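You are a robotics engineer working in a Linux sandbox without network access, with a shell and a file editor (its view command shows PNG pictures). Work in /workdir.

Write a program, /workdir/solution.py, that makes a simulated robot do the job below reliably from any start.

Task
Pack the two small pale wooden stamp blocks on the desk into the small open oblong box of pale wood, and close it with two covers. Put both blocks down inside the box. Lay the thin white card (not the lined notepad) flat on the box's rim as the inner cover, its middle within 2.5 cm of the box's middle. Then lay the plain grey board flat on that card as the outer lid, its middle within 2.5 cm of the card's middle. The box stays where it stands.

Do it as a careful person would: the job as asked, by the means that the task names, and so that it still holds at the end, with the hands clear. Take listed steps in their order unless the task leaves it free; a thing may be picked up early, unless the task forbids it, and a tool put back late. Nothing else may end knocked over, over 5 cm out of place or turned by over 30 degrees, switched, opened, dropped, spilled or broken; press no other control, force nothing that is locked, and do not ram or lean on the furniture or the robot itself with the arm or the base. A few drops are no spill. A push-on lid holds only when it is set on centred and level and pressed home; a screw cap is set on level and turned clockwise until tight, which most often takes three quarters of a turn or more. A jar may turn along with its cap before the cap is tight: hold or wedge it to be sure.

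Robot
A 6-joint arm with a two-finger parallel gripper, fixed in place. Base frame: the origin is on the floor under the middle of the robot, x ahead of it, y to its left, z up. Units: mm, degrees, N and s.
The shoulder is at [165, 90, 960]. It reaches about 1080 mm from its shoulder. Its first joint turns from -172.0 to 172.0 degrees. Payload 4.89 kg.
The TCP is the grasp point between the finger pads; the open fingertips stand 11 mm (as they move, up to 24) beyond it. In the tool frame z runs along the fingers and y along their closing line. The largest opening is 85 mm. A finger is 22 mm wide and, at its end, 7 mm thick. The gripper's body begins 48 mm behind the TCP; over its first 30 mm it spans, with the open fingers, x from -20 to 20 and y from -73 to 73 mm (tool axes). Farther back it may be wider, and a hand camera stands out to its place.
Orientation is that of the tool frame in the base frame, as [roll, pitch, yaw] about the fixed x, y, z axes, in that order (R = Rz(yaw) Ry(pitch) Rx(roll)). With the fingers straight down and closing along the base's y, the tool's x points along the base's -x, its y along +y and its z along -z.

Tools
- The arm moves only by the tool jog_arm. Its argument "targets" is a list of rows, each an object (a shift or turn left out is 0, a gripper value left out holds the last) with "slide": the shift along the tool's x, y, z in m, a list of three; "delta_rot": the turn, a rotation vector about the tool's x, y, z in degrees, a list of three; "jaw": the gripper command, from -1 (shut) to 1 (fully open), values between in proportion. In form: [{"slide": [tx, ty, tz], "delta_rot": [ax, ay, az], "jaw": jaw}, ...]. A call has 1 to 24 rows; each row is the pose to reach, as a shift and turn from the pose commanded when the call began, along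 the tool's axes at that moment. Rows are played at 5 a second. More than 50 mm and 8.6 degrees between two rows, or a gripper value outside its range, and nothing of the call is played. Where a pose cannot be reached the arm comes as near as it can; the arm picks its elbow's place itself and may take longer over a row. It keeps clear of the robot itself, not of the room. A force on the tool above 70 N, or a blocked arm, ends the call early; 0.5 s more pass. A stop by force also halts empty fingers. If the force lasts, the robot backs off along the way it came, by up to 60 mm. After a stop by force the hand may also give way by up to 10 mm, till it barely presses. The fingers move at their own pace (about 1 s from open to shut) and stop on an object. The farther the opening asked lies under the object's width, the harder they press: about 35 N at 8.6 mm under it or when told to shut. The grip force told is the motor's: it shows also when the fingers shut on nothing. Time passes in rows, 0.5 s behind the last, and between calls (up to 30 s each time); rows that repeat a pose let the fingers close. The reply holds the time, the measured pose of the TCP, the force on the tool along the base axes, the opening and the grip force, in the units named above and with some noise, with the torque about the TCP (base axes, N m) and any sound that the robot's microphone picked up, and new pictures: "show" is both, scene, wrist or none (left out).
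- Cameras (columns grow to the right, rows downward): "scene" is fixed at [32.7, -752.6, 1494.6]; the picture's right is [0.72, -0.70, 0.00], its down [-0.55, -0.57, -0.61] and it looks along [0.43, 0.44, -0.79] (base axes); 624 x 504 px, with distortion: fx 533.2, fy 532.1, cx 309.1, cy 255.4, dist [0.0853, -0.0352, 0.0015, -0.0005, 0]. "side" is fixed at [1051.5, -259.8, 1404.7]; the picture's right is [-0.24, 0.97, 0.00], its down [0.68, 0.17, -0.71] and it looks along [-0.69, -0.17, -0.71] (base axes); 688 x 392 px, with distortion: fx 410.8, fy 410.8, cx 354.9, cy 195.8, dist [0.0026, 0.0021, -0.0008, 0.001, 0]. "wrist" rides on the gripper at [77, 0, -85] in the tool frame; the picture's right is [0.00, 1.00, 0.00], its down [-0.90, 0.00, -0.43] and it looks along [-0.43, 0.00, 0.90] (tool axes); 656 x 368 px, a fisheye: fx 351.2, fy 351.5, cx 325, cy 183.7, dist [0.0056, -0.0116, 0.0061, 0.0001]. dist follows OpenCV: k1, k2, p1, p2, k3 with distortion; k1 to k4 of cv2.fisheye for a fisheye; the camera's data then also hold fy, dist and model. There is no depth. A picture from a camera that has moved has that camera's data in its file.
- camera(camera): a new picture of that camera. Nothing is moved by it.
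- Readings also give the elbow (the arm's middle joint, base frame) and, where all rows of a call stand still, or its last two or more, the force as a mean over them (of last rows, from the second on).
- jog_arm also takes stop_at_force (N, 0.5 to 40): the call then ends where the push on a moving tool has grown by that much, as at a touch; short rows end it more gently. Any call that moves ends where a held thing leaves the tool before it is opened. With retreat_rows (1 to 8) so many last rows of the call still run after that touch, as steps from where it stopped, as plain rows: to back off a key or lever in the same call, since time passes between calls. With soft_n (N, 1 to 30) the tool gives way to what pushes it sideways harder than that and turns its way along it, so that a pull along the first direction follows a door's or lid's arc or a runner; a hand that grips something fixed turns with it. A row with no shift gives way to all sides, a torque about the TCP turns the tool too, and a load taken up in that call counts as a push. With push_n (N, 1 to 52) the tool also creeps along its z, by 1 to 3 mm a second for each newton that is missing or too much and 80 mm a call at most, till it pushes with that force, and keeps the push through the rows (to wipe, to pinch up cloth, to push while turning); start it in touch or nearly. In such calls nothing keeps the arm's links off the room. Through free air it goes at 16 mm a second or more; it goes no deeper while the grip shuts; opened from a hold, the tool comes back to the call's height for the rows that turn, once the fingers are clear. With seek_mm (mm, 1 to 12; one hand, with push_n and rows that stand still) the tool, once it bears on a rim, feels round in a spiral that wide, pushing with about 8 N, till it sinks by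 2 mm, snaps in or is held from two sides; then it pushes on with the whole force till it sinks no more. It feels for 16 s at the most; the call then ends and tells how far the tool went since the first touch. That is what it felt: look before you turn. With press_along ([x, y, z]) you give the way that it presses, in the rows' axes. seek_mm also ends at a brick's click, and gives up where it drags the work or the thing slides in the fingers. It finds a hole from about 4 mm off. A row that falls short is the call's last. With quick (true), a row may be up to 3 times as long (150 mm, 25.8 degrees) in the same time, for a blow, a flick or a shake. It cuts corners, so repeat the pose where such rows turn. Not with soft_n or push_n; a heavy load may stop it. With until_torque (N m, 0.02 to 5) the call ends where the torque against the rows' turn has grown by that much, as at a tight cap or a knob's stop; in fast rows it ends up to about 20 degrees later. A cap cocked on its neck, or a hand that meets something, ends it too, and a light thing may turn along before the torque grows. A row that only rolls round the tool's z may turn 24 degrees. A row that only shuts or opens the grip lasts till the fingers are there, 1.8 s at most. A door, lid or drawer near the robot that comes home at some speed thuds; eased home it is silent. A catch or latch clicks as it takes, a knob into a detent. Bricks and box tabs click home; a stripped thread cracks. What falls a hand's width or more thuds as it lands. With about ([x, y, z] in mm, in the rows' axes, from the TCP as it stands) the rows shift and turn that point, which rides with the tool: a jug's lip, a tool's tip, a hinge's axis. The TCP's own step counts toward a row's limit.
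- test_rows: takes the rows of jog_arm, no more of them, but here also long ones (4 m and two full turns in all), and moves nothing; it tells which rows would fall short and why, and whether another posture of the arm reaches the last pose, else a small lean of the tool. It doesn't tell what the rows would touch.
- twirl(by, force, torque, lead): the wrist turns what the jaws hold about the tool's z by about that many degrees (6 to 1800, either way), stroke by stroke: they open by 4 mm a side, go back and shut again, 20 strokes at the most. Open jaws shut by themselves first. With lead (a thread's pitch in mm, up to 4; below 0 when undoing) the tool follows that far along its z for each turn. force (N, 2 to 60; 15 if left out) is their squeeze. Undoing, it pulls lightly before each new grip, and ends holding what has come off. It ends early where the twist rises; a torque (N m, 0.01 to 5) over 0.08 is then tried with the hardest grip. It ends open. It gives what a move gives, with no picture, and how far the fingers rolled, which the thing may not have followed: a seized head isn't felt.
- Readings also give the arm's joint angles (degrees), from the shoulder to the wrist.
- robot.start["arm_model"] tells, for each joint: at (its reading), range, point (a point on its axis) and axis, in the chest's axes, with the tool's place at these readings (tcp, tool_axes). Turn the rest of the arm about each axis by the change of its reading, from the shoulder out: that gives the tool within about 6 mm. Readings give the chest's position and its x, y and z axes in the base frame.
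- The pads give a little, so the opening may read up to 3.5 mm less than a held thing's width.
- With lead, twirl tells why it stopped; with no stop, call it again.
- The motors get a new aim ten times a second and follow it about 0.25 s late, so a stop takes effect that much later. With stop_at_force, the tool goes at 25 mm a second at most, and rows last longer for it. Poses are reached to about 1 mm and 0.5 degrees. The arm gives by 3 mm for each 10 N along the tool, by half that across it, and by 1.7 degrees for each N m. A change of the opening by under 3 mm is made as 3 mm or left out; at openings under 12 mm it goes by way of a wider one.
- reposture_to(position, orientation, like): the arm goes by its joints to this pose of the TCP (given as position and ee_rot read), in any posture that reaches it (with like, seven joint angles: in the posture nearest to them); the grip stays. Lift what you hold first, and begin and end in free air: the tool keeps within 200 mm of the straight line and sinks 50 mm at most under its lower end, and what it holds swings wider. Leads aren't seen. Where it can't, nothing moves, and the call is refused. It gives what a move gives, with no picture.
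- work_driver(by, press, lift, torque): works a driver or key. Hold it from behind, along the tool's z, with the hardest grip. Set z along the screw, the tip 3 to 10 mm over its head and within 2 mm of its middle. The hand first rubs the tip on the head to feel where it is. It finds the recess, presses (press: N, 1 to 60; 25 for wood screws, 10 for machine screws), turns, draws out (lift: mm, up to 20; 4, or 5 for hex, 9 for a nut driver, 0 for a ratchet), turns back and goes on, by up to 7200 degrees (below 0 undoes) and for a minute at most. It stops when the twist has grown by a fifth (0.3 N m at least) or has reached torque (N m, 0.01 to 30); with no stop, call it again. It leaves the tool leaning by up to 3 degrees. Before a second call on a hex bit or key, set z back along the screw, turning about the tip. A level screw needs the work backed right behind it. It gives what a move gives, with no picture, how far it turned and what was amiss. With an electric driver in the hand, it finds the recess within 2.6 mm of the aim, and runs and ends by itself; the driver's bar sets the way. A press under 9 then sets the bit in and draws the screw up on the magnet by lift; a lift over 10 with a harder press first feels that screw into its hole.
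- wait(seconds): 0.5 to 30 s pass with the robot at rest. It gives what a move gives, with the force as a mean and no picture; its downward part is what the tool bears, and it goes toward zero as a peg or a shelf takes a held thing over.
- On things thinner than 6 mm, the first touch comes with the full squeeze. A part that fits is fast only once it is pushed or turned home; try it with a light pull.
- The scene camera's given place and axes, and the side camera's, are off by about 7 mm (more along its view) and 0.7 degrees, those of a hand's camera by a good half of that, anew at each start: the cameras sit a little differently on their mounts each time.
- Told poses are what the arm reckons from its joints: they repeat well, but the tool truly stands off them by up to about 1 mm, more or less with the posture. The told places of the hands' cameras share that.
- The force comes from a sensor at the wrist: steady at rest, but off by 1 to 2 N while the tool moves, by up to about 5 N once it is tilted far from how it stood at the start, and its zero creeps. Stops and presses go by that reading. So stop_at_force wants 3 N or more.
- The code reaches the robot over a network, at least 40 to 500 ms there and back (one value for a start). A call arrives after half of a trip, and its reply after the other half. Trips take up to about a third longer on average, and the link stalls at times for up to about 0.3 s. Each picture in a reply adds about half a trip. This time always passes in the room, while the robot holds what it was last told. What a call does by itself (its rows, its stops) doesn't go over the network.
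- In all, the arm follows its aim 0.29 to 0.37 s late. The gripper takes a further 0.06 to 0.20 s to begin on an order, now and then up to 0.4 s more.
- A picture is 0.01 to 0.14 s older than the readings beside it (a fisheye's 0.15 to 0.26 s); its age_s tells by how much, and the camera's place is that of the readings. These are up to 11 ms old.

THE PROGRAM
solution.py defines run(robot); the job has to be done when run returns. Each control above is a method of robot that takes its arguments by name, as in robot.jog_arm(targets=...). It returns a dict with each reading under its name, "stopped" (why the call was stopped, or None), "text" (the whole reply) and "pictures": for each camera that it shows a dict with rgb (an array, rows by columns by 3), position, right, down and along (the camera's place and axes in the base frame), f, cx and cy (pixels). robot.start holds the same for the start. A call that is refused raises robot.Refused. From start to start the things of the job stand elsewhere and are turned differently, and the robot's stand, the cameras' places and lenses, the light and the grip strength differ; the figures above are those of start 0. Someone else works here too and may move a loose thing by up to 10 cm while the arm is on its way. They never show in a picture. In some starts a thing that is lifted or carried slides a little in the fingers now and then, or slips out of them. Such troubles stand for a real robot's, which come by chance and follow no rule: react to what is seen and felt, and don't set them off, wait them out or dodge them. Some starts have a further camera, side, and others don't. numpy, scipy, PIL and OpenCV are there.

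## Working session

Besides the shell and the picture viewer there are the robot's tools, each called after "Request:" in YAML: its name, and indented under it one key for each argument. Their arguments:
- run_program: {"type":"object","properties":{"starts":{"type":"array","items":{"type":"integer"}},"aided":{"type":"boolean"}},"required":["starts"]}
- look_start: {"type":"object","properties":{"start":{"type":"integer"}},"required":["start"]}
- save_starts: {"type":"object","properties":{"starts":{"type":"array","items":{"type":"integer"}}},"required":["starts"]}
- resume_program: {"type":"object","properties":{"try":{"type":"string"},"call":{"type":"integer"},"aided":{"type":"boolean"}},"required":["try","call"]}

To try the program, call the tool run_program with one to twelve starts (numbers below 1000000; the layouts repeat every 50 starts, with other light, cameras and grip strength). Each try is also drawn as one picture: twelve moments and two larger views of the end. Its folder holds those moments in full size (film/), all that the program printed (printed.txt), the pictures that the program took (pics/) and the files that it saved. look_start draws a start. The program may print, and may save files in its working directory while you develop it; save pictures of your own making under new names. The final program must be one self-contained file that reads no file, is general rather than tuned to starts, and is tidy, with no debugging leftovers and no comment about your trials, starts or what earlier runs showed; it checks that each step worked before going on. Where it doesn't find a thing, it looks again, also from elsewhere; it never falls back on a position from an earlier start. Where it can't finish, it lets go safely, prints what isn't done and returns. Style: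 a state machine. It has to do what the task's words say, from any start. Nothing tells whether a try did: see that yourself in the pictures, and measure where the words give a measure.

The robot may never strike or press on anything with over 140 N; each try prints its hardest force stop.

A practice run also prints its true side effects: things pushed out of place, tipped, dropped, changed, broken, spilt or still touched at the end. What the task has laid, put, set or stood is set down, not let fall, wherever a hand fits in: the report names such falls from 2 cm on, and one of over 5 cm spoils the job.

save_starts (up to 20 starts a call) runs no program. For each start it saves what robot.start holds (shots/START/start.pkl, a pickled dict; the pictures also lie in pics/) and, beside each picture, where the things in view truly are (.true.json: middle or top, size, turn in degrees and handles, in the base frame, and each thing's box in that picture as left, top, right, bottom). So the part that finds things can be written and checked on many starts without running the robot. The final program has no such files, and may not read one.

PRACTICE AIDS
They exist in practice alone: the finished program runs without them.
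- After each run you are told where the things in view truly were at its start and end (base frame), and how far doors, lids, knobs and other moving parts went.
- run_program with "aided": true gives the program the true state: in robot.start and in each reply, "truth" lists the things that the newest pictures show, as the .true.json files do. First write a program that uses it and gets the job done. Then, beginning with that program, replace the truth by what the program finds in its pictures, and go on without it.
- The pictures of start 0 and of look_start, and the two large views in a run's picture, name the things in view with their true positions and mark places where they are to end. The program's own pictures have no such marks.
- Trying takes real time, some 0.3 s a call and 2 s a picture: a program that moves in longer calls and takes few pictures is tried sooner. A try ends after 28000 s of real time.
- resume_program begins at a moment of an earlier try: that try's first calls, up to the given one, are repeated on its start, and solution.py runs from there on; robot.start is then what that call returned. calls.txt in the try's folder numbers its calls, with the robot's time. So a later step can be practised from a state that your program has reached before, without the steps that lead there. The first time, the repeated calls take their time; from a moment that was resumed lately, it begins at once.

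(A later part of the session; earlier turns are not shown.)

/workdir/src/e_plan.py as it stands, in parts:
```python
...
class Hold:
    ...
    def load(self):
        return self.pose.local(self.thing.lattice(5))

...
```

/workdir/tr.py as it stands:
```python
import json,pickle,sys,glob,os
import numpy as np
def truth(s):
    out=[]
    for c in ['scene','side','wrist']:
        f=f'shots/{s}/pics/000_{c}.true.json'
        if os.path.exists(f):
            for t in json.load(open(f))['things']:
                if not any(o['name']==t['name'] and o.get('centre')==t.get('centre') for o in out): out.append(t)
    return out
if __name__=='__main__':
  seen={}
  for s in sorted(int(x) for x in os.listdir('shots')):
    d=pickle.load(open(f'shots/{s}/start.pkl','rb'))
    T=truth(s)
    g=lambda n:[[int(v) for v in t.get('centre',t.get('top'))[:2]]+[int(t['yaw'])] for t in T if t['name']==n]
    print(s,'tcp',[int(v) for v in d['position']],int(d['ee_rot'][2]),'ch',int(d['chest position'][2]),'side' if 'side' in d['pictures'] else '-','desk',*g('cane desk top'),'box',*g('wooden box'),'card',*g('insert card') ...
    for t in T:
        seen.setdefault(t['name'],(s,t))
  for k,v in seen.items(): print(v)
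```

Request:
run_program:
  starts: [0]
  aided: true

```text
start 0: the program ran to its end; ended at 269 s after 101 calls; force stops 0; side effects: none; picture: runs/007_start0/film.png
truly, at the start (base frame, mm): wooden stamp middle [421.0, -585.0, 746.0], turned 69.0 degrees; wooden box middle [729.0, -439.0, 760.0], turned 5.0 degrees; wooden stamp middle [602.0, -519.0, 746.0], turned -82.0 degrees; insert card middle [580.0, -427.0, 735.0], turned 0.0 degrees; cane desk top top [150.0, -695.0, 735.0], turned 0.0 degrees; cover board middle [296.0, -533.0, 737.0], turned 0.0 degrees
truly, at the end (base frame, mm): wooden stamp middle [721.0, -438.0, 751.0], turned 95.0 degrees; wooden box middle [729.0, -439.0, 760.0], turned 5.0 degrees; wooden stamp middle [602.0, -519.0, 746.0], turned -82.0 degrees; insert card middle [728.0, -434.0, 785.0], turned 10.0 degrees; cane desk top top [150.0, -695.0, 735.0], turned 0.0 degrees; cover board middle [726.0, -431.0, 788.0], turned 10.0 degrees; desk lamp shade middle [736.0, -594.0, 923.0], turned to -0.0 degrees (shut 0.0, open 50.0)
truly, parts that move: desk lamp shade turns from 0 (shut) to 50 (open) degrees: -0 at the start, -0 to -0 on the way, -0 at the end; desk lamp button slides from 0 (shut) to 2 (open) mm: -0 at the start, -0 to -0 on the way, -0 at the end; keyboard delete key slides from 0 (shut) to 2 (open) mm: -0 at the start, -0 to -0 on the way, -0 at the end; keyboard zero key slides from 0 (shut) to 2 (open) mm: -0 at the start, -0 to -0 on the way, -0 at the end; keyboard dash key slides from 0 (shut) to 2 (open) mm: -0 at the start, -0 to -0 on the way, -0 at the end; keyboard enter key slides from 0 (shut) to 2 (open) mm: -0 at the start, -0 to -0 on the way, -0 at the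 end; keyboard p key slides from 0 (shut) to 2 (open) mm: -0 at the start, -0 to -0 on the way, -0 at the end; keyboard nine key slides from 0 (shut) to 2 (open) mm: -0 at the start, -0 to -0 on the way, -0 at the end
done
MD CB TS PS CB SC SC SC TC LC CC SC SC TC LC CC | t 269 calls 101 pics 21 real 404
```

```bash
cd /workdir && cat runs/007_start0/log.txt | cut -c1-220; ls runs/007_start0 runs/007_start0/pics | head -60
```

```text
      truth wooden stamp [([421.0, -585.0, 746.0], 69.0, 0), ([602.0, -519.0, 746.0], -82.0, 0)]
      truth wooden box [([729.0, -439.0, 760.0], 5.0, 0)]
      truth insert card [([580.0, -427.0, 735.0], 0.0, 0)]
      truth cover board [([296.0, -533.0, 737.0], 0.0, 0)]
== map_desk call 0 t 0.0
   #1 jog n6  t2 p[438.4, -237.3, 1165.3] F[0.4, -0.3, 0.0] w85.2 q[-49, -8, 94, 86, 90, -49] 
      | joints allow a turn about the tool's z of: [220.0, -120.0]
   #2 jog n7  t4 p[300.1, -400.1, 1164.4] F[-0.2, -0.1, 0.2] w85.2 q[-75, -6, 92, 86, 90, -75] 
      | joints allow a turn about the tool's z of: [250.0, -100.0]
   #3 jog n13  t7 p[299.9, -400.0, 1165.3] F[0.2, 0.0, -0.1] w85.2 q[-75, -6, 92, 86, 90, 14] 
      | joints allow a turn about the tool's z of: [160.0, -190.0]
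   #4 camera
   #5 jog n8  t10 p[560.4, -438.8, 1109.4] F[-0.7, -0.1, -0.2] w85.2 q[-56, 21, 69, 89, 80, 83] 
      | joints allow a turn about the tool's z of: [90.0, -250.0]
   #6 camera
   #7 jog n8  t12 p[379.7, -550.4, 1130.2] F[0.1, 0.2, -0.1] w85.2 q[-73, 22, 63, 78, 87, 16] 
      | joints allow a turn about the tool's z of: [150.0, -190.0]
   #8 camera
   #9 jog n14  t15 p[480.3, -629.9, 1119.9] F[-0.4, 0.4, 0.4] w85.2 q[-66, 37, 43, 80, 90, -66] 
      | joints allow a turn about the tool's z of: [240.0, -100.0]
   #10 camera
  desk Desk(z=735.0, edge_y=np.float64(-362.1078248909955), yaw=np.float64(-0.08727565288826629), sorter_x=40.0, shade=array([ 735.6526997 , -595.71953191]), foot=array([ 809.1526997 , -619.71953191])) [-0.4  0.7 -1.9  0
  things box@(728,-440,735,y5) s0.90 e(-1.5 -1.0 0.0) board@(294,-534,735,y-90) s0.98 e(-1.8 -0.5 -0.1) card@(578,-429,735,y0) s0.82 e(-2.0 -1.8 0.0) stamp@(418,-586,735,y72) s0.99 e(-2.8 -0.7 2.6) stamp@(601,-520,735,y-
   #11 jog n15  t41 p[419.4, -433.0, 824.7] F[-0.4, -0.3, 0.4] w0.0 q[-64, 24, 111, 136, 89, 25] 
      | mean force: [-0.14, -0.17, -0.03]
      | joints allow a turn about the tool's z of: [150.0, -200.0]
   #12 jog n13 {'stop_at_force': 4.0} t44 p[420.2, -433.0, 768.6] F[-0.1, 0.0, -0.1] w0.0 q[-64, 30, 113, 143, 89, 26] 
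      | joints allow a turn about the tool's z of: [150.0, -200.0]
   #13 jog n24 {'stop_at_force': 4.0} t47 p[419.8, -433.2, 759.2] F[-0.1, -0.3, 0.4] w0.0 q[-64, 31, 113, 145, 89, 26] stopped in row 9: the force on the tool changed by as much as was asked; the commanded pose now lies 
      | joints allow a turn about the tool's z of: [150.0, -200.0]
      | stopped in row 9: the force on the tool changed by as much as was asked; the commanded pose now lies on the row's line, as far along as the tool got
   #14 jog n5  t48 p[420.0, -433.0, 824.3] F[0.1, 0.0, 0.1] w0.0 q[-64, 24, 111, 136, 89, 26] 
      | joints allow a turn about the tool's z of: [150.0, -200.0]
   #15 jog n16  t54 p[751.2, -438.8, 932.6] F[0.0, 0.0, 0.0] w85.2 q[-41, 49, 49, 98, 89, -41] 
      | mean force: [0.44, 0.03, 0.16]
      | joints allow a turn about the tool's z of: [210.0, -130.0]
   #16 camera
   #17 jog n17  t58 p[418.9, -619.4, 867.7] F[0.4, 0.2, -0.1] w85.2 q[-70, 37, 81, 118, 89, 19] 
      | mean force: [-0.25, -0.03, 0.04]
      | joints allow a turn about the tool's z of: [150.0, -190.0]
   #18 camera
   #19 jog n15  t62 p[568.7, -518.6, 867.8] F[-0.6, -0.3, 0.0] w85.2 q[-56, 39, 78, 117, 90, 124] 
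      | mean force: [-0.24, -0.26, -0.02]
      | joints allow a turn about the tool's z of: [50.0, -300.0]
   #20 camera
  recal [ 0.1  2.7 -3.4 -0.1  0.1  0.5] z 734.9832192447006 box@(728,-440,735,y5) s0.90 e(-1.2 -0.8 -0.1) board@(294,-534,735,y-90) s0.98 e(-2.4 -0.7 0.1) card@(577,-429,735,y-0) s0.82 e(-2.5 -1.9 -0.0) stamp@(419,-586,7
== check_box call 20 t 61.9
   #21 jog n24  t70 p[727.3, -449.0, 986.6] F[-0.4, -0.4, 0.2] w85.2 q[-43, 44, 49, 95, 89, -21] 
      | joints allow a turn about the tool's z of: [190.0, -150.0]
   #22 jog n6  t72 p[750.4, -440.3, 933.3] F[-0.1, 0.5, 0.1] w85.2 q[-42, 49, 50, 99, 89, -41] 
      | joints allow a turn about the tool's z of: [210.0, -130.0]
   #23 camera
  recognise box box@(728,-440,735,y5) s0.96 e(-1.5 -1.1 0.0)
  packed
== take_stamp call 23 t 71.5
   #24 jog n16  t76 p[420.1, -619.8, 868.0] F[0.0, 0.4, 0.1] w85.2 q[-70, 37, 81, 118, 90, 19] 
      | mean force: [-0.37, -0.22, 0.0]
      | joints allow a turn about the tool's z of: [150.0, -190.0]
   #25 camera
  recognise stamp stamp@(419,-586,735,y69) s0.99 e(-1.9 -0.8 0.0)
   plan_stamp (Pinch(quarter=0, skew=0, lean=0, shift=0, play=16), 'stamp@(722,-441,743,y95) s0.99 e(119.5 78.4 -3.0)')
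   #26 jog n6  t80 p[418.9, -585.4, 831.9] F[0.2, 0.0, 0.3] w50.4 q[-69, 36, 88, 125, 90, 41] 
      | mean force: [-0.11, 0.03, -0.02]
      | joints allow a turn about the tool's z of: [130.0, -210.0]
   #27 camera
  recognise stamp stamp@(419,-586,735,y69) s0.99 e(-1.9 -1.1 -0.0)
   #28 jog n2  t82 p[419.2, -585.4, 815.9] F[0.0, -0.3, 0.5] w50.4 q[-69, 38, 89, 126, 90, 41] 
      | joints allow a turn about the tool's z of: [130.0, -210.0]
   #29 jog n14 {'stop_at_force': 4.0} t85 p[419.0, -586.9, 766.9] F[0.3, -0.3, 0.4] w50.4 q[-69, 42, 90, 132, 89, 41] 
      | joints allow a turn about the tool's z of: [130.0, -210.0]
   #30 jog n2  t87 p[419.0, -586.9, 767.1] F[0.1, -0.1, 0.8] w34.0 q[-69, 42, 90, 132, 89, 41] 
      | mean force: [-0.06, -0.23, 0.58]
      | joints allow a turn about the tool's z of: [130.0, -210.0]
      truth wooden stamp [([420.0, -585.0, 747.0], 69.0, 0), ([602.0, -519.0, 746.0], -82.0, 0)]
   #31 jog n8  t89 p[419.3, -586.5, 831.4] F[0.3, 0.0, -0.4] w34.0 q[-69, 36, 88, 125, 90, 41] 
      | joints allow a turn about the tool's z of: [130.0, -210.0]
      truth wooden stamp [([420.0, -584.0, 811.0], 69.0, 0), ([602.0, -519.0, 746.0], -82.0, 0)]
== put_stamp call 31 t 88.8
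   #32 jog n19  t93 p[721.8, -440.6, 837.3] F[0.0, -0.1, -0.1] w34.0 q[-43, 49, 64, 113, 90, 42] 
      | joints allow a turn about the tool's z of: [130.0, -210.0]
      truth wooden stamp [([722.0, -438.0, 817.0], 95.0, 0), ([602.0, -519.0, 746.0], -82.0, 0)]
   #33 camera
   #34 jog n2  t94 p[721.8, -440.5, 824.2] F[-0.1, 0.0, 0.2] w34.0 q[-43, 50, 63, 114, 90, 41] 
      | joints allow a turn about the tool's z of: [130.0, -210.0]
      truth wooden stamp [([722.0, -438.0, 804.0], 95.0, 1), ([602.0, -519.0, 746.0], -82.0, 0)]
   #35 jog n16 {'stop_at_force': 4.0} t98 p[721.8, -440.4, 780.7] F[0.0, 0.1, 0.2] w34.0 q[-43, 53, 65, 119, 90, 41] 
      | joints allow a turn about the tool's z of: [130.0, -210.0]
      truth wooden stamp [([722.0, -438.0, 760.0], 95.0, 0), ([602.0, -519.0, 746.0], -82.0, 0)]
   #36 jog n2 {'stop_at_force': 4.0} t99 p[721.3, -441.0, 780.9] F[0.6, 0.4, 0.1] w34.0 q[-43, 53, 66, 119, 90, 41] 
      | joints allow a turn about the tool's z of: [130.0, -210.0]
      truth wooden stamp [([721.0, -439.0, 760.0], 95.0, 0), ([602.0, -519.0, 746.0], -82.0, 0)]
   #37 jog n9 {'stop_at_force': 3.0} t102 p[721.4, -441.1, 772.4] F[-0.2, -0.2, -0.1] w34.0 q[-43, 54, 65, 119, 89, 41] 
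      | joints allow a turn about the tool's z of: [130.0, -210.0]
      truth wooden stamp [([721.0, -438.0, 752.0], 95.0, 0), ([602.0, -519.0, 746.0], -82.0, 0)]
   #38 jog n2  t103 p[721.4, -441.1, 772.4] F[0.0, -0.1, 0.0] w38.9 q[-43, 54, 65, 119, 89, 41] 
      | mean force: [-0.08, -0.04, 0.04]
      | joints allow a turn about the tool's z of: [130.0, -210.0]
      truth wooden stamp [([721.0, -438.0, 751.0], 95.0, 0), ([602.0, -519.0, 746.0], -82.0, 0)]
   #39 jog n13  t106 p[721.9, -439.9, 839.6] F[-0.1, -0.2, -0.3] w38.9 q[-43, 49, 63, 113, 90, 41] 
      | joints allow a turn about the tool's z of: [130.0, -210.0]
== check_box call 39 t 106.4
   #40 jog n15  t111 p[750.2, -439.7, 933.2] F[0.0, -0.1, 0.2] w85.2 q[-41, 48, 50, 99, 90, -42] 
      | mean force: [-0.07, -0.28, 0.24]
      | joints allow a turn about the tool's z of: [210.0, -130.0]
   #41 camera
  recognise box box@(727,-440,735,y5) s0.96 e(-1.8 -1.0 0.2)
  packed stamp@(720,-444,743,y93) s0.74 e(-0.7 -5.8 -2.5) stamp@(773,-454,743,y48) s0.50 e(52.4 -16.2 -47.3)
== slide_cover call 41 t 110.9
   #42 jog n10  t114 p[586.1, -436.7, 933.6] F[0.4, 0.3, -0.2] w85.2 q[-51, 29, 83, 113, 89, -5] 
      | mean force: [-0.17, 0.08, -0.01]
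      | joints allow a turn about the tool's z of: [180.0, -170.0]
   #43 camera
  recognise card card@(579,-429,735,y0) s0.89 e(-1.4 -1.9 0.0)
   plan_slide ([[579.0, -429.0, 755.0], [450.0, -389.0, 755.0]], array([ 0.,  0., -1.]), 90)
   #44 jog n9  t118 p[577.8, -429.2, 820.2] F[0.1, -0.1, -0.2] w60.4 q[-51, 36, 91, 127, 90, 38] 
      | mean force: [0.08, -0.11, -0.28]
      | joints allow a turn about the tool's z of: [130.0, -210.0]
   #45 jog n4  t119 p[578.7, -428.8, 767.6] F[0.1, -0.3, 0.1] w60.4 q[-51, 40, 93, 134, 90, 39] 
      | joints allow a turn about the tool's z of: [130.0, -210.0]
   #46 jog n14 {'stop_at_force': 4.0} t122 p[578.9, -428.7, 754.8] F[-0.3, 0.0, 1.0] w60.4 q[-51, 42, 93, 135, 90, 39] stopped in row 12: the force on the tool changed by as much as was asked; the commanded pose now lies
      | joints allow a turn about the tool's z of: [130.0, -210.0]
      | stopped in row 12: the force on the tool changed by as much as was asked; the commanded pose now lies on the row's line, as far along as the tool got
   #47 jog n24 {'push_n': 6.0} t127 p[467.2, -396.1, 754.4] F[2.4, -0.3, 6.4] w61.2 q[-57, 32, 112, 145, 89, 31] 
      | joints allow a turn about the tool's z of: [140.0, -200.0]
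      truth insert card [([482.0, -397.0, 735.0], 0.0, 0)]
   #48 jog n4 {'push_n': 6.0} t129 p[449.9, -389.2, 754.5] F[2.0, -0.7, 4.9] w60.8 q[-59, 31, 115, 146, 89, 31] 
      | joints allow a turn about the tool's z of: [140.0, -200.0]
      truth insert card [([466.0, -391.0, 735.0], -1.0, 0)]
   #49 jog n5  t130 p[449.3, -388.2, 817.0] F[-0.1, -0.2, -0.3] w60.4 q[-59, 23, 114, 137, 90, 31] 
      | joints allow a turn about the tool's z of: [140.0, -200.0]
      truth insert card [([466.0, -390.0, 735.0], -1.0, 0)]
== slide_cover call 49 t 130.5
   #50 jog n10  t134 p[458.8, -397.5, 933.7] F[0.3, 0.1, -0.6] w85.2 q[-58, 14, 105, 120, 90, -13] 
      | mean force: [0.02, 0.17, -0.3]
      | joints allow a turn about the tool's z of: [180.0, -160.0]
   #51 camera
  recognise card card@(465,-392,735,y-1) s0.87 e(-1.1 -1.9 0.3)
   plan_slide ([[465.0, -392.0, 755.0], [450.0, -389.0, 755.0]], array([ 0.,  0., -1.]), 90)
   #52 jog n9  t137 p[464.8, -392.2, 820.0] F[-0.1, 0.1, 0.1] w60.4 q[-57, 24, 111, 136, 90, 32] 
      | mean force: [0.04, -0.11, 0.03]
      | joints allow a turn about the tool's z of: [140.0, -200.0]
   #53 jog n4  t138 p[464.4, -391.8, 766.8] F[-0.2, -0.1, 0.8] w60.4 q[-57, 30, 113, 143, 90, 32] 
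      | joints allow a turn about the tool's z of: [140.0, -200.0]
   #54 jog n13 {'stop_at_force': 4.0} t141 p[465.0, -391.8, 754.6] F[-0.3, 0.5, 0.6] w60.4 q[-57, 32, 113, 145, 90, 32] stopped in row 11: the force on the tool changed by as much as was asked; the commanded pose now lie
      | joints allow a turn about the tool's z of: [140.0, -200.0]
      | stopped in row 11: the force on the tool changed by as much as was asked; the commanded pose now lies on the row's line, as far along as the tool got
   #55 jog n7 {'push_n': 6.0} t143 p[450.7, -389.7, 754.3] F[1.2, -0.8, 6.5] w60.8 q[-59, 31, 115, 147, 89, 31] 
      | joints allow a turn about the tool's z of: [140.0, -200.0]
      truth insert card [([454.0, -388.0, 735.0], 0.0, 0)]
   #56 jog n5  t145 p[450.3, -388.8, 816.3] F[-0.3, 0.0, -0.6] w60.4 q[-59, 23, 114, 138, 90, 31] 
      | joints allow a turn about the tool's z of: [140.0, -200.0]
      truth insert card [([453.0, -388.0, 735.0], 0.0, 0)]
== slide_cover call 56 t 145.0
   #57 jog n9  t148 p[458.6, -398.1, 933.7] F[-0.2, 0.0, 0.1] w85.2 q[-58, 14, 105, 119, 90, -13] 
      | mean force: [-0.31, -0.02, -0.01]
      | joints allow a turn about the tool's z of: [190.0, -160.0]
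   #58 camera
  recognise card card@(452,-389,735,y-0) s0.89 e(-1.3 -1.3 -0.3)
== take_cover call 58 t 148.0
   #59 jog n10  t151 p[520.6, -233.6, 1000.8] F[-0.3, -0.2, -0.3] w85.2 q[-41, 4, 106, 110, 90, 47] 
      | mean force: [-0.25, 0.23, -0.1]
      | joints allow a turn about the tool's z of: [120.0, -220.0]
   #60 rep n0  t156 p[520.0, -232.9, 999.9] F[-2.2, -0.7, 2.4] w85.2 q[-24, 8, 127, 46, -131, -90] 
   #61 jog n14  t160 p[412.7, -314.8, 914.9] F[-0.2, -0.9, 1.1] w85.2 q[-54, 15, 104, -36, -96, -76] 
      | mean force: [-0.21, -0.24, 1.04]
      | joints allow a turn about the tool's z of: [250.0, -90.0]
   #62 camera
  recognise card card@(452,-388,735,y-0) s0.89 e(-0.7 -0.4 -0.4)
   #63 jog n15  t165 p[452.1, -291.3, 737.9] F[-1.9, -1.6, 2.4] w30.4 q[-27, 50, 122, 81, -152, -89] 
      | mean force: [-1.8, -1.63, 2.28]
      | joints allow a turn about the tool's z of: [260.0, -80.0]
   #64 jog n10 {'stop_at_force': 5.0} t168 p[452.5, -326.6, 737.0] F[-1.4, -1.5, 2.4] w30.4 q[-31, 51, 121, 82, -149, -89] 
      | joints allow a turn about the tool's z of: [260.0, -80.0]
   #65 jog n2  t169 p[452.5, -326.5, 737.0] F[-1.6, -1.4, 2.1] w0.8 q[-31, 51, 121, 82, -149, -89] 
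      | mean force: [-1.51, -1.35, 2.23]
      | joints allow a turn about the tool's z of: [260.0, -80.0]
      truth insert card [([453.0, -387.0, 737.0], 0.0, 0)]
   #66 jog n10  t172 p[453.0, -326.8, 821.2] F[-1.2, -1.8, 2.2] w0.8 q[-31, 38, 124, 73, -148, -90] 
      | joints allow a turn about the tool's z of: [260.0, -80.0]
      truth insert card [([454.0, -387.0, 821.0], 0.0, 0)]
== lay_cover call 66 t 172.1
   plan_lay (array([ 716.6, -374.1,  787. ]), array([ 0.16, -0.99,  0.  ]), np.float64(15.0))
   #67 jog n14  t176 p[716.7, -374.2, 817.3] F[-1.9, -1.9, 2.1] w0.8 q[-24, 55, 81, 46, -146, -89] 
      | mean force: [-1.46, -1.53, 2.04]
      | joints allow a turn about the tool's z of: [260.0, -80.0]
      truth insert card [([728.0, -434.0, 817.0], 9.0, 0)]
   #68 jog n14 {'stop_at_force': 5.0} t179 p[716.5, -374.1, 787.1] F[-1.9, -1.6, 2.6] w0.8 q[-24, 58, 81, 49, -145, -90] 
      | joints allow a turn about the tool's z of: [260.0, -80.0]
      truth insert card [([728.0, -434.0, 787.0], 10.0, 0)]
   #69 jog n2  t180 p[716.5, -374.1, 787.1] F[-1.8, -1.5, 2.6] w14.8 q[-24, 58, 81, 49, -145, -90] 
      | mean force: [-1.56, -1.58, 2.35]
      | joints allow a turn about the tool's z of: [260.0, -80.0]
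      truth insert card [([728.0, -434.0, 785.0], 10.0, 0)]
   #70 jog n10  t183 p[710.1, -333.8, 787.5] F[-1.7, -2.0, 2.1] w14.8 q[-21, 57, 84, 51, -149, -90] 
      | joints allow a turn about the tool's z of: [260.0, -80.0]
== check_cover call 70 t 182.9
   #71 jog n11  t186 p[520.7, -234.5, 1000.2] F[-1.4, -1.5, 2.1] w14.8 q[-24, 7, 127, 45, -130, -89] 
      | mean force: [-2.15, -1.16, 2.29]
      | joints allow a turn about the tool's z of: [260.0, -80.0]
   #72 rep n0  t191 p[520.3, -232.9, 1000.1] F[-0.2, -0.2, -0.5] w14.8 q[-41, 4, 106, 111, 89, 48] 
   #73 jog n11  t196 p[734.6, -443.8, 983.3] F[-0.1, 0.1, -0.2] w85.2 q[-42, 45, 48, 94, 90, 2] 
      | mean force: [0.27, -0.25, 0.17]
      | joints allow a turn about the tool's z of: [170.0, -170.0]
   #74 camera
  recognise card card@(727,-436,785,y10) s0.90 e(-1.2 -2.1 -0.1)
== slide_cover call 74 t 195.5
   #75 jog n14  t200 p[293.7, -541.8, 955.9] F[0.6, -0.4, 0.1] w85.2 q[-79, 16, 99, 115, 89, 10] 
      | mean force: [-0.36, -0.06, -0.09]
      | joints allow a turn about the tool's z of: [160.0, -180.0]
   #76 camera
  recognise board board@(294,-534,735,y-90) s0.97 e(-1.9 -0.7 -0.0)
   plan_slide ([[294.0, -534.0, 758.0], [375.0, -417.0, 758.0]], array([ 0.,  0., -1.]), 90)
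   #77 jog n7  t203 p[294.0, -533.4, 823.4] F[-0.1, -0.1, -0.2] w60.4 q[-79, 26, 108, 134, 90, 10] 
      | mean force: [-0.1, -0.27, -0.36]
      | joints allow a turn about the tool's z of: [160.0, -180.0]
   #78 jog n4  t204 p[294.1, -533.8, 770.1] F[0.4, -0.3, 0.1] w60.4 q[-79, 32, 109, 141, 90, 10] 
      | joints allow a turn about the tool's z of: [160.0, -180.0]
   #79 jog n14 {'stop_at_force': 4.0} t207 p[294.9, -533.8, 758.0] F[0.0, -0.1, 0.7] w60.4 q[-79, 33, 109, 143, 89, 10] stopped in row 11: the force on the tool changed by as much as was asked; the commanded pose now lie
      | joints allow a turn about the tool's z of: [160.0, -180.0]
      | stopped in row 11: the force on the tool changed by as much as was asked; the commanded pose now lies on the row's line, as far along as the tool got
   #80 jog n24 {'push_n': 6.0} t213 p[360.9, -436.2, 757.8] F[-0.1, -0.6, 5.2] w60.8 q[-70, 28, 119, 148, 90, 20] 
      | joints allow a turn about the tool's z of: [150.0, -190.0]
      truth cover board [([361.0, -436.0, 737.0], 0.0, 0)]
   #81 jog n5 {'push_n': 6.0} t215 p[374.2, -417.4, 757.7] F[-2.1, -1.4, 4.8] w60.8 q[-67, 28, 120, 148, 90, 22] 
      | joints allow a turn about the tool's z of: [150.0, -190.0]
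      truth cover board [([373.0, -417.0, 737.0], 0.0, 0)]
   #82 jog n5  t216 p[374.7, -416.3, 820.8] F[-0.5, -0.4, -0.3] w60.4 q[-67, 20, 118, 138, 89, 22] 
      | joints allow a turn about the tool's z of: [150.0, -190.0]
      truth cover board [([374.0, -417.0, 737.0], 0.0, 0)]
== slide_cover call 82 t 216.2
   #83 jog n7  t219 p[375.1, -424.4, 956.1] F[-0.2, -0.3, 0.0] w85.2 q[-68, 8, 109, 117, 89, 21] 
      | mean force: [-0.2, 0.1, 0.07]
      | joints allow a turn about the tool's z of: [150.0, -190.0]
   #84 camera
  recognise board board@(372,-418,735,y-90) s0.89 e(-1.9 -0.8 -0.2)
== take_cover call 84 t 218.8
   #85 jog n9  t222 p[520.6, -232.7, 998.7] F[-0.3, 0.0, 0.0] w85.2 q[-41, 4, 106, 111, 90, 48] 
      | mean force: [0.26, 0.45, 0.11]
      | joints allow a turn about the tool's z of: [120.0, -220.0]
   #86 rep n0  t227 p[520.3, -233.3, 1000.1] F[-1.7, -1.6, 2.5] w85.2 q[-24, 7, 128, 45, -130, -89] 
   #87 jog n15  t231 p[364.7, -324.5, 936.6] F[0.0, -0.4, 1.0] w85.2 q[-56, 13, 104, -41, -103, -58] 
      | mean force: [-0.24, -0.65, 1.03]
      | joints allow a turn about the tool's z of: [230.0, -110.0]
   #88 camera
  recognise board board@(374,-417,735,y-90) s0.90 e(-0.2 -0.2 -0.0)
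   #89 jog n15  t236 p[372.5, -292.9, 737.3] F[-1.9, -1.5, 2.4] w30.0 q[-34, 51, 135, 96, -145, -90] 
      | mean force: [-1.27, -1.8, 2.34]
      | joints allow a turn about the tool's z of: [260.0, -80.0]
   #90 jog n10 {'stop_at_force': 5.0} t238 p[373.2, -328.0, 737.8] F[-1.5, -1.5, 2.2] w30.0 q[-39, 50, 134, 94, -140, -90] 
      | joints allow a turn about the tool's z of: [260.0, -80.0]
   #91 jog n2  t240 p[373.2, -328.0, 737.8] F[-1.5, -1.3, 2.4] w4.0 q[-39, 50, 134, 94, -140, -90] 
      | mean force: [-1.6, -1.5, 2.25]
      | joints allow a turn about the tool's z of: [260.0, -80.0]
   #92 jog n10  t242 p[373.6, -327.8, 822.7] F[-1.6, -1.6, 1.1] w4.0 q[-39, 34, 137, 81, -140, -89] 
      | joints allow a turn about the tool's z of: [260.0, -80.0]
      truth cover board [([374.0, -417.0, 822.0], -1.0, 0)]
== lay_cover call 92 t 242.4
   plan_lay (array([ 710.6, -343.1,  789.5]), array([ 0.17, -0.99,  0.  ]), np.float64(18.0))
   #93 jog n17  t246 p[710.9, -342.8, 819.6] F[-2.0, -1.6, 1.5] w4.0 q[-22, 53, 84, 47, -147, -89] 
      | mean force: [-1.57, -1.49, 1.38]
      | joints allow a turn about the tool's z of: [260.0, -80.0]
      truth cover board [([727.0, -431.0, 819.0], 10.0, 0)]
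   #94 jog n14 {'stop_at_force': 5.0} t250 p[710.4, -343.2, 789.2] F[-1.6, -1.8, 1.8] w4.0 q[-22, 56, 84, 50, -147, -89] 
      | joints allow a turn about the tool's z of: [260.0, -80.0]
      truth cover board [([726.0, -431.0, 789.0], 10.0, 0)]
   #95 jog n2  t251 p[710.5, -343.2, 789.5] F[-1.8, -1.6, 2.5] w18.0 q[-22, 56, 84, 51, -147, -90] 
      | mean force: [-1.71, -1.66, 2.23]
      | joints allow a turn about the tool's z of: [260.0, -80.0]
      truth cover board [([726.0, -431.0, 788.0], 10.0, 0)]
   #96 jog n9  t254 p[703.4, -304.1, 789.2] F[-2.0, -1.9, 2.2] w18.0 q[-19, 55, 86, 52, -151, -90] 
      | joints allow a turn about the tool's z of: [260.0, -80.0]
== check_cover call 96 t 253.8
   #97 jog n10  t256 p[519.8, -233.1, 999.6] F[-2.1, -1.5, 2.6] w18.0 q[-24, 7, 128, 45, -130, -89] 
      | mean force: [-2.2, -1.32, 2.79]
      | joints allow a turn about the tool's z of: [260.0, -80.0]
   #98 rep n0  t262 p[520.4, -233.0, 1000.3] F[-0.6, 0.1, -0.1] w18.0 q[-41, 4, 106, 110, 90, 48] 
   #99 jog n10  t266 p[730.6, -436.3, 1006.8] F[-0.3, 0.1, -0.1] w85.2 q[-42, 44, 48, 92, 90, 2] 
      | mean force: [0.18, -0.09, 0.28]
      | joints allow a turn about the tool's z of: [170.0, -170.0]
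   #100 camera
  recognise board board@(725,-432,786,y-80) s0.85 e(-1.5 -1.0 -0.4)
   #101 jog n11  t269 p[449.7, -263.0, 1014.8] F[-0.1, -0.3, 0.0] w85.2 q[-50, -2, 111, 108, 89, 39] 
      | mean force: [-0.78, 0.04, -0.13]
      | joints allow a turn about the tool's z of: [130.0, -210.0]
runs/007_start0:
calls.txt
film
film.png
log.txt
pics
printed.txt
solution.py
views.pkl

runs/007_start0/pics:
000_scene.json
000_scene.png
000_side.json
000_side.png
000_wrist.json
000_wrist.png
005_wrist.json
005_wrist.png
007_wrist.json
007_wrist.png
009_wrist.json
009_wrist.png
012_wrist.json
012_wrist.png
021_wrist.json
021_wrist.png
023_wrist.json
023_wrist.png
026_wrist.json
026_wrist.png
030_wrist.json
030_wrist.png
033_wrist.json
033_wrist.png
035_wrist.json
035_wrist.png
044_wrist.json
044_wrist.png
054_wrist.json
054_wrist.png
057_wrist.json
057_wrist.png
067_wrist.json
067_wrist.png
076_wrist.json
076_wrist.png
081_wrist.json
081_wrist.png
097_wrist.json
097_wrist.png
099_wrist.json
099_wrist.png
109_wrist.json
109_wrist.png
114_wrist.json
114_wrist.png
128_wrist.json
128_wrist.png
```

View /workdir/runs/007_start0/film.png

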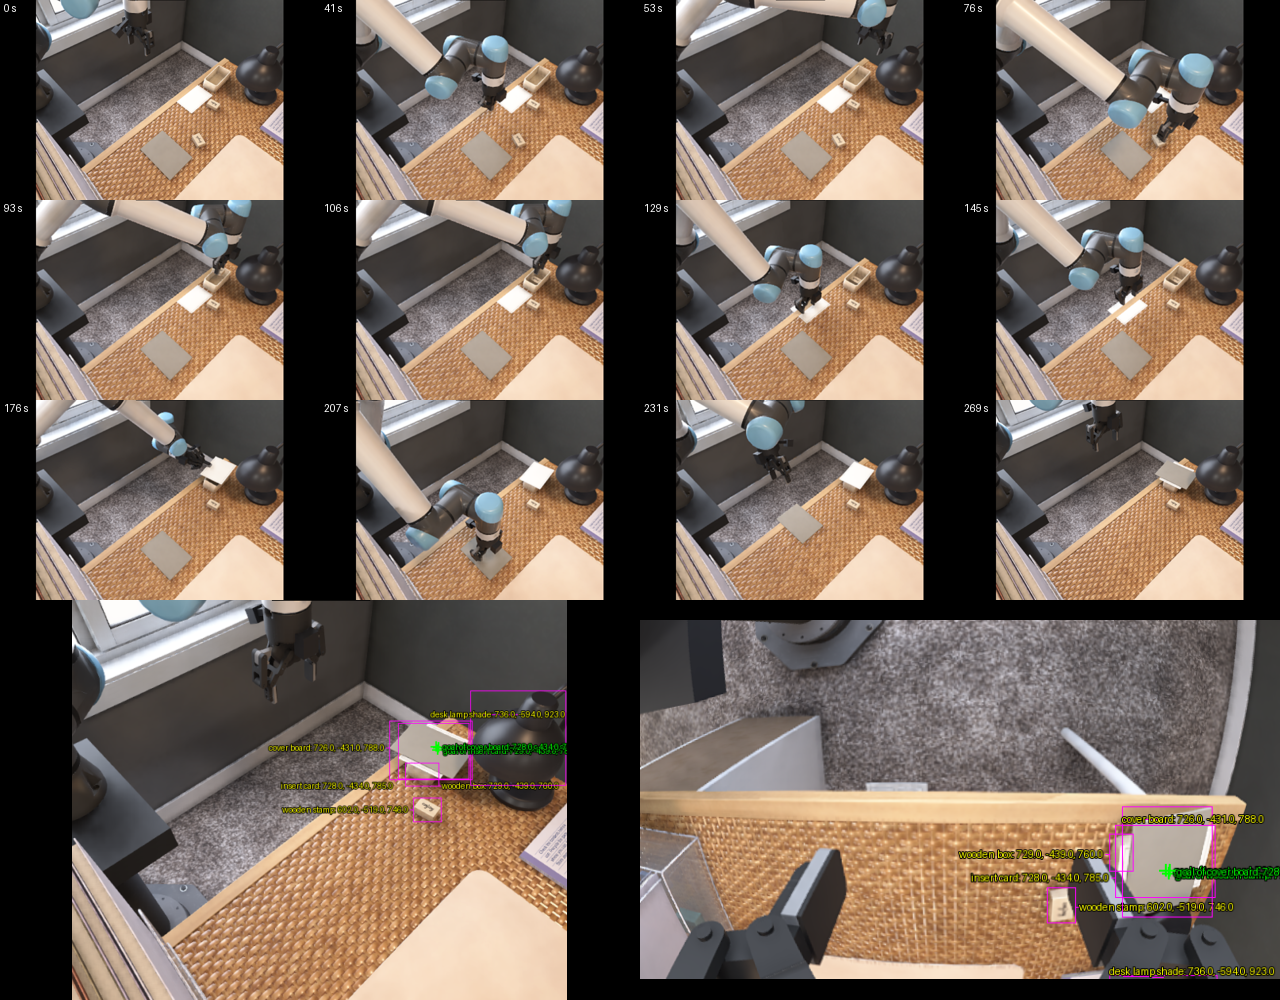

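```bash
cd /workdir && cat dev/common.py mont.py && python3 - <<'E'
import pickle,cv2,numpy as np
V=pickle.load(open('runs/007_start0/views.pkl','rb'))
ims=[]
for v in V:
    if v['call'] in (23,27,33,41):
        ims.append(np.asarray(v['picture']['rgb'])[...,::-1])
cv2.imwrite('v/a.png',np.vstack([np.hstack(ims[:2]),np.hstack(ims[2:])]))
E
```

```text
import sys,time,pickle,glob,os; sys.path.insert(0,'.')
from tr import truth
from mont import mont
exec(''.join(open(f).read() for f in sorted(glob.glob('src/[a-z]_*.py'))))
def parts(p,R,w,pad=6):
    out=[]
    for side in (-1,1):
        for sp in finger_spheres(w,side):
            pts=(sp[:,None,:3]+(sp[:,None,3:]+pad)*np.vstack([np.eye(3),-np.eye(3)])).reshape(-1,3)
            out.append(pts@R.T+p)
    return out
NAMES={'card':'insert card','board':'cover board','box':'wooden box','stamp':'wooden stamp'}
def err(t,T):
    if t is None: return 'None'
    c=min((u for u in T if u['name']==NAMES[t.shape.name]),key=lambda u:np.hypot(u['centre'][0]-t.x,u['centre'][1]-t.y))
    return '%s %.2f(%.1f %.1f %.1f)'%(t.shape.name,t.score,t.x-c['centre'][0],t.y-c['centre'][1],wrap(t.yaw-c['yaw']-(90 if t.shape is BOARD else 0),180))
def survey_views(s):
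    L=pickle.load(open(f'runs/006_start{s}/log.pkl','rb'))
    return [View(l[3]['pictures']['wrist'],parts(l[1],l[2],85)) for l in L]
import sys,cv2,numpy as np
def mont(files,out,cols=3,w=620,labels=None):
    ims=[]
    for i,f in enumerate(files):
        im=cv2.imread(f) if isinstance(f,str) else f
        h=int(im.shape[0]*w/im.shape[1]); im=cv2.resize(im,(w,h),interpolation=cv2.INTER_AREA if w<im.shape[1] else cv2.INTER_CUBIC)
        lab=labels[i] if labels else (f[-28:] if isinstance(f,str) else str(i))
        cv2.putText(im,lab,(4,16),0,0.5,(0,255,255),1)
        ims.append(im)
    H=max(i.shape[0] for i in ims)
    ims=[np.pad(i,((0,H-i.shape[0]),(0,0),(0,0))) for i in ims]
    while len(ims)%cols: ims.append(np.zeros_like(ims[0]))
    cv2.imwrite(out,np.vstack([np.hstack(ims[i:i+cols]) for i in range(0,len(ims),cols)]))
if __name__=='__main__':
    mont(sys.argv[4:],sys.argv[1],int(sys.argv[2]),int(sys.argv[3]))
```

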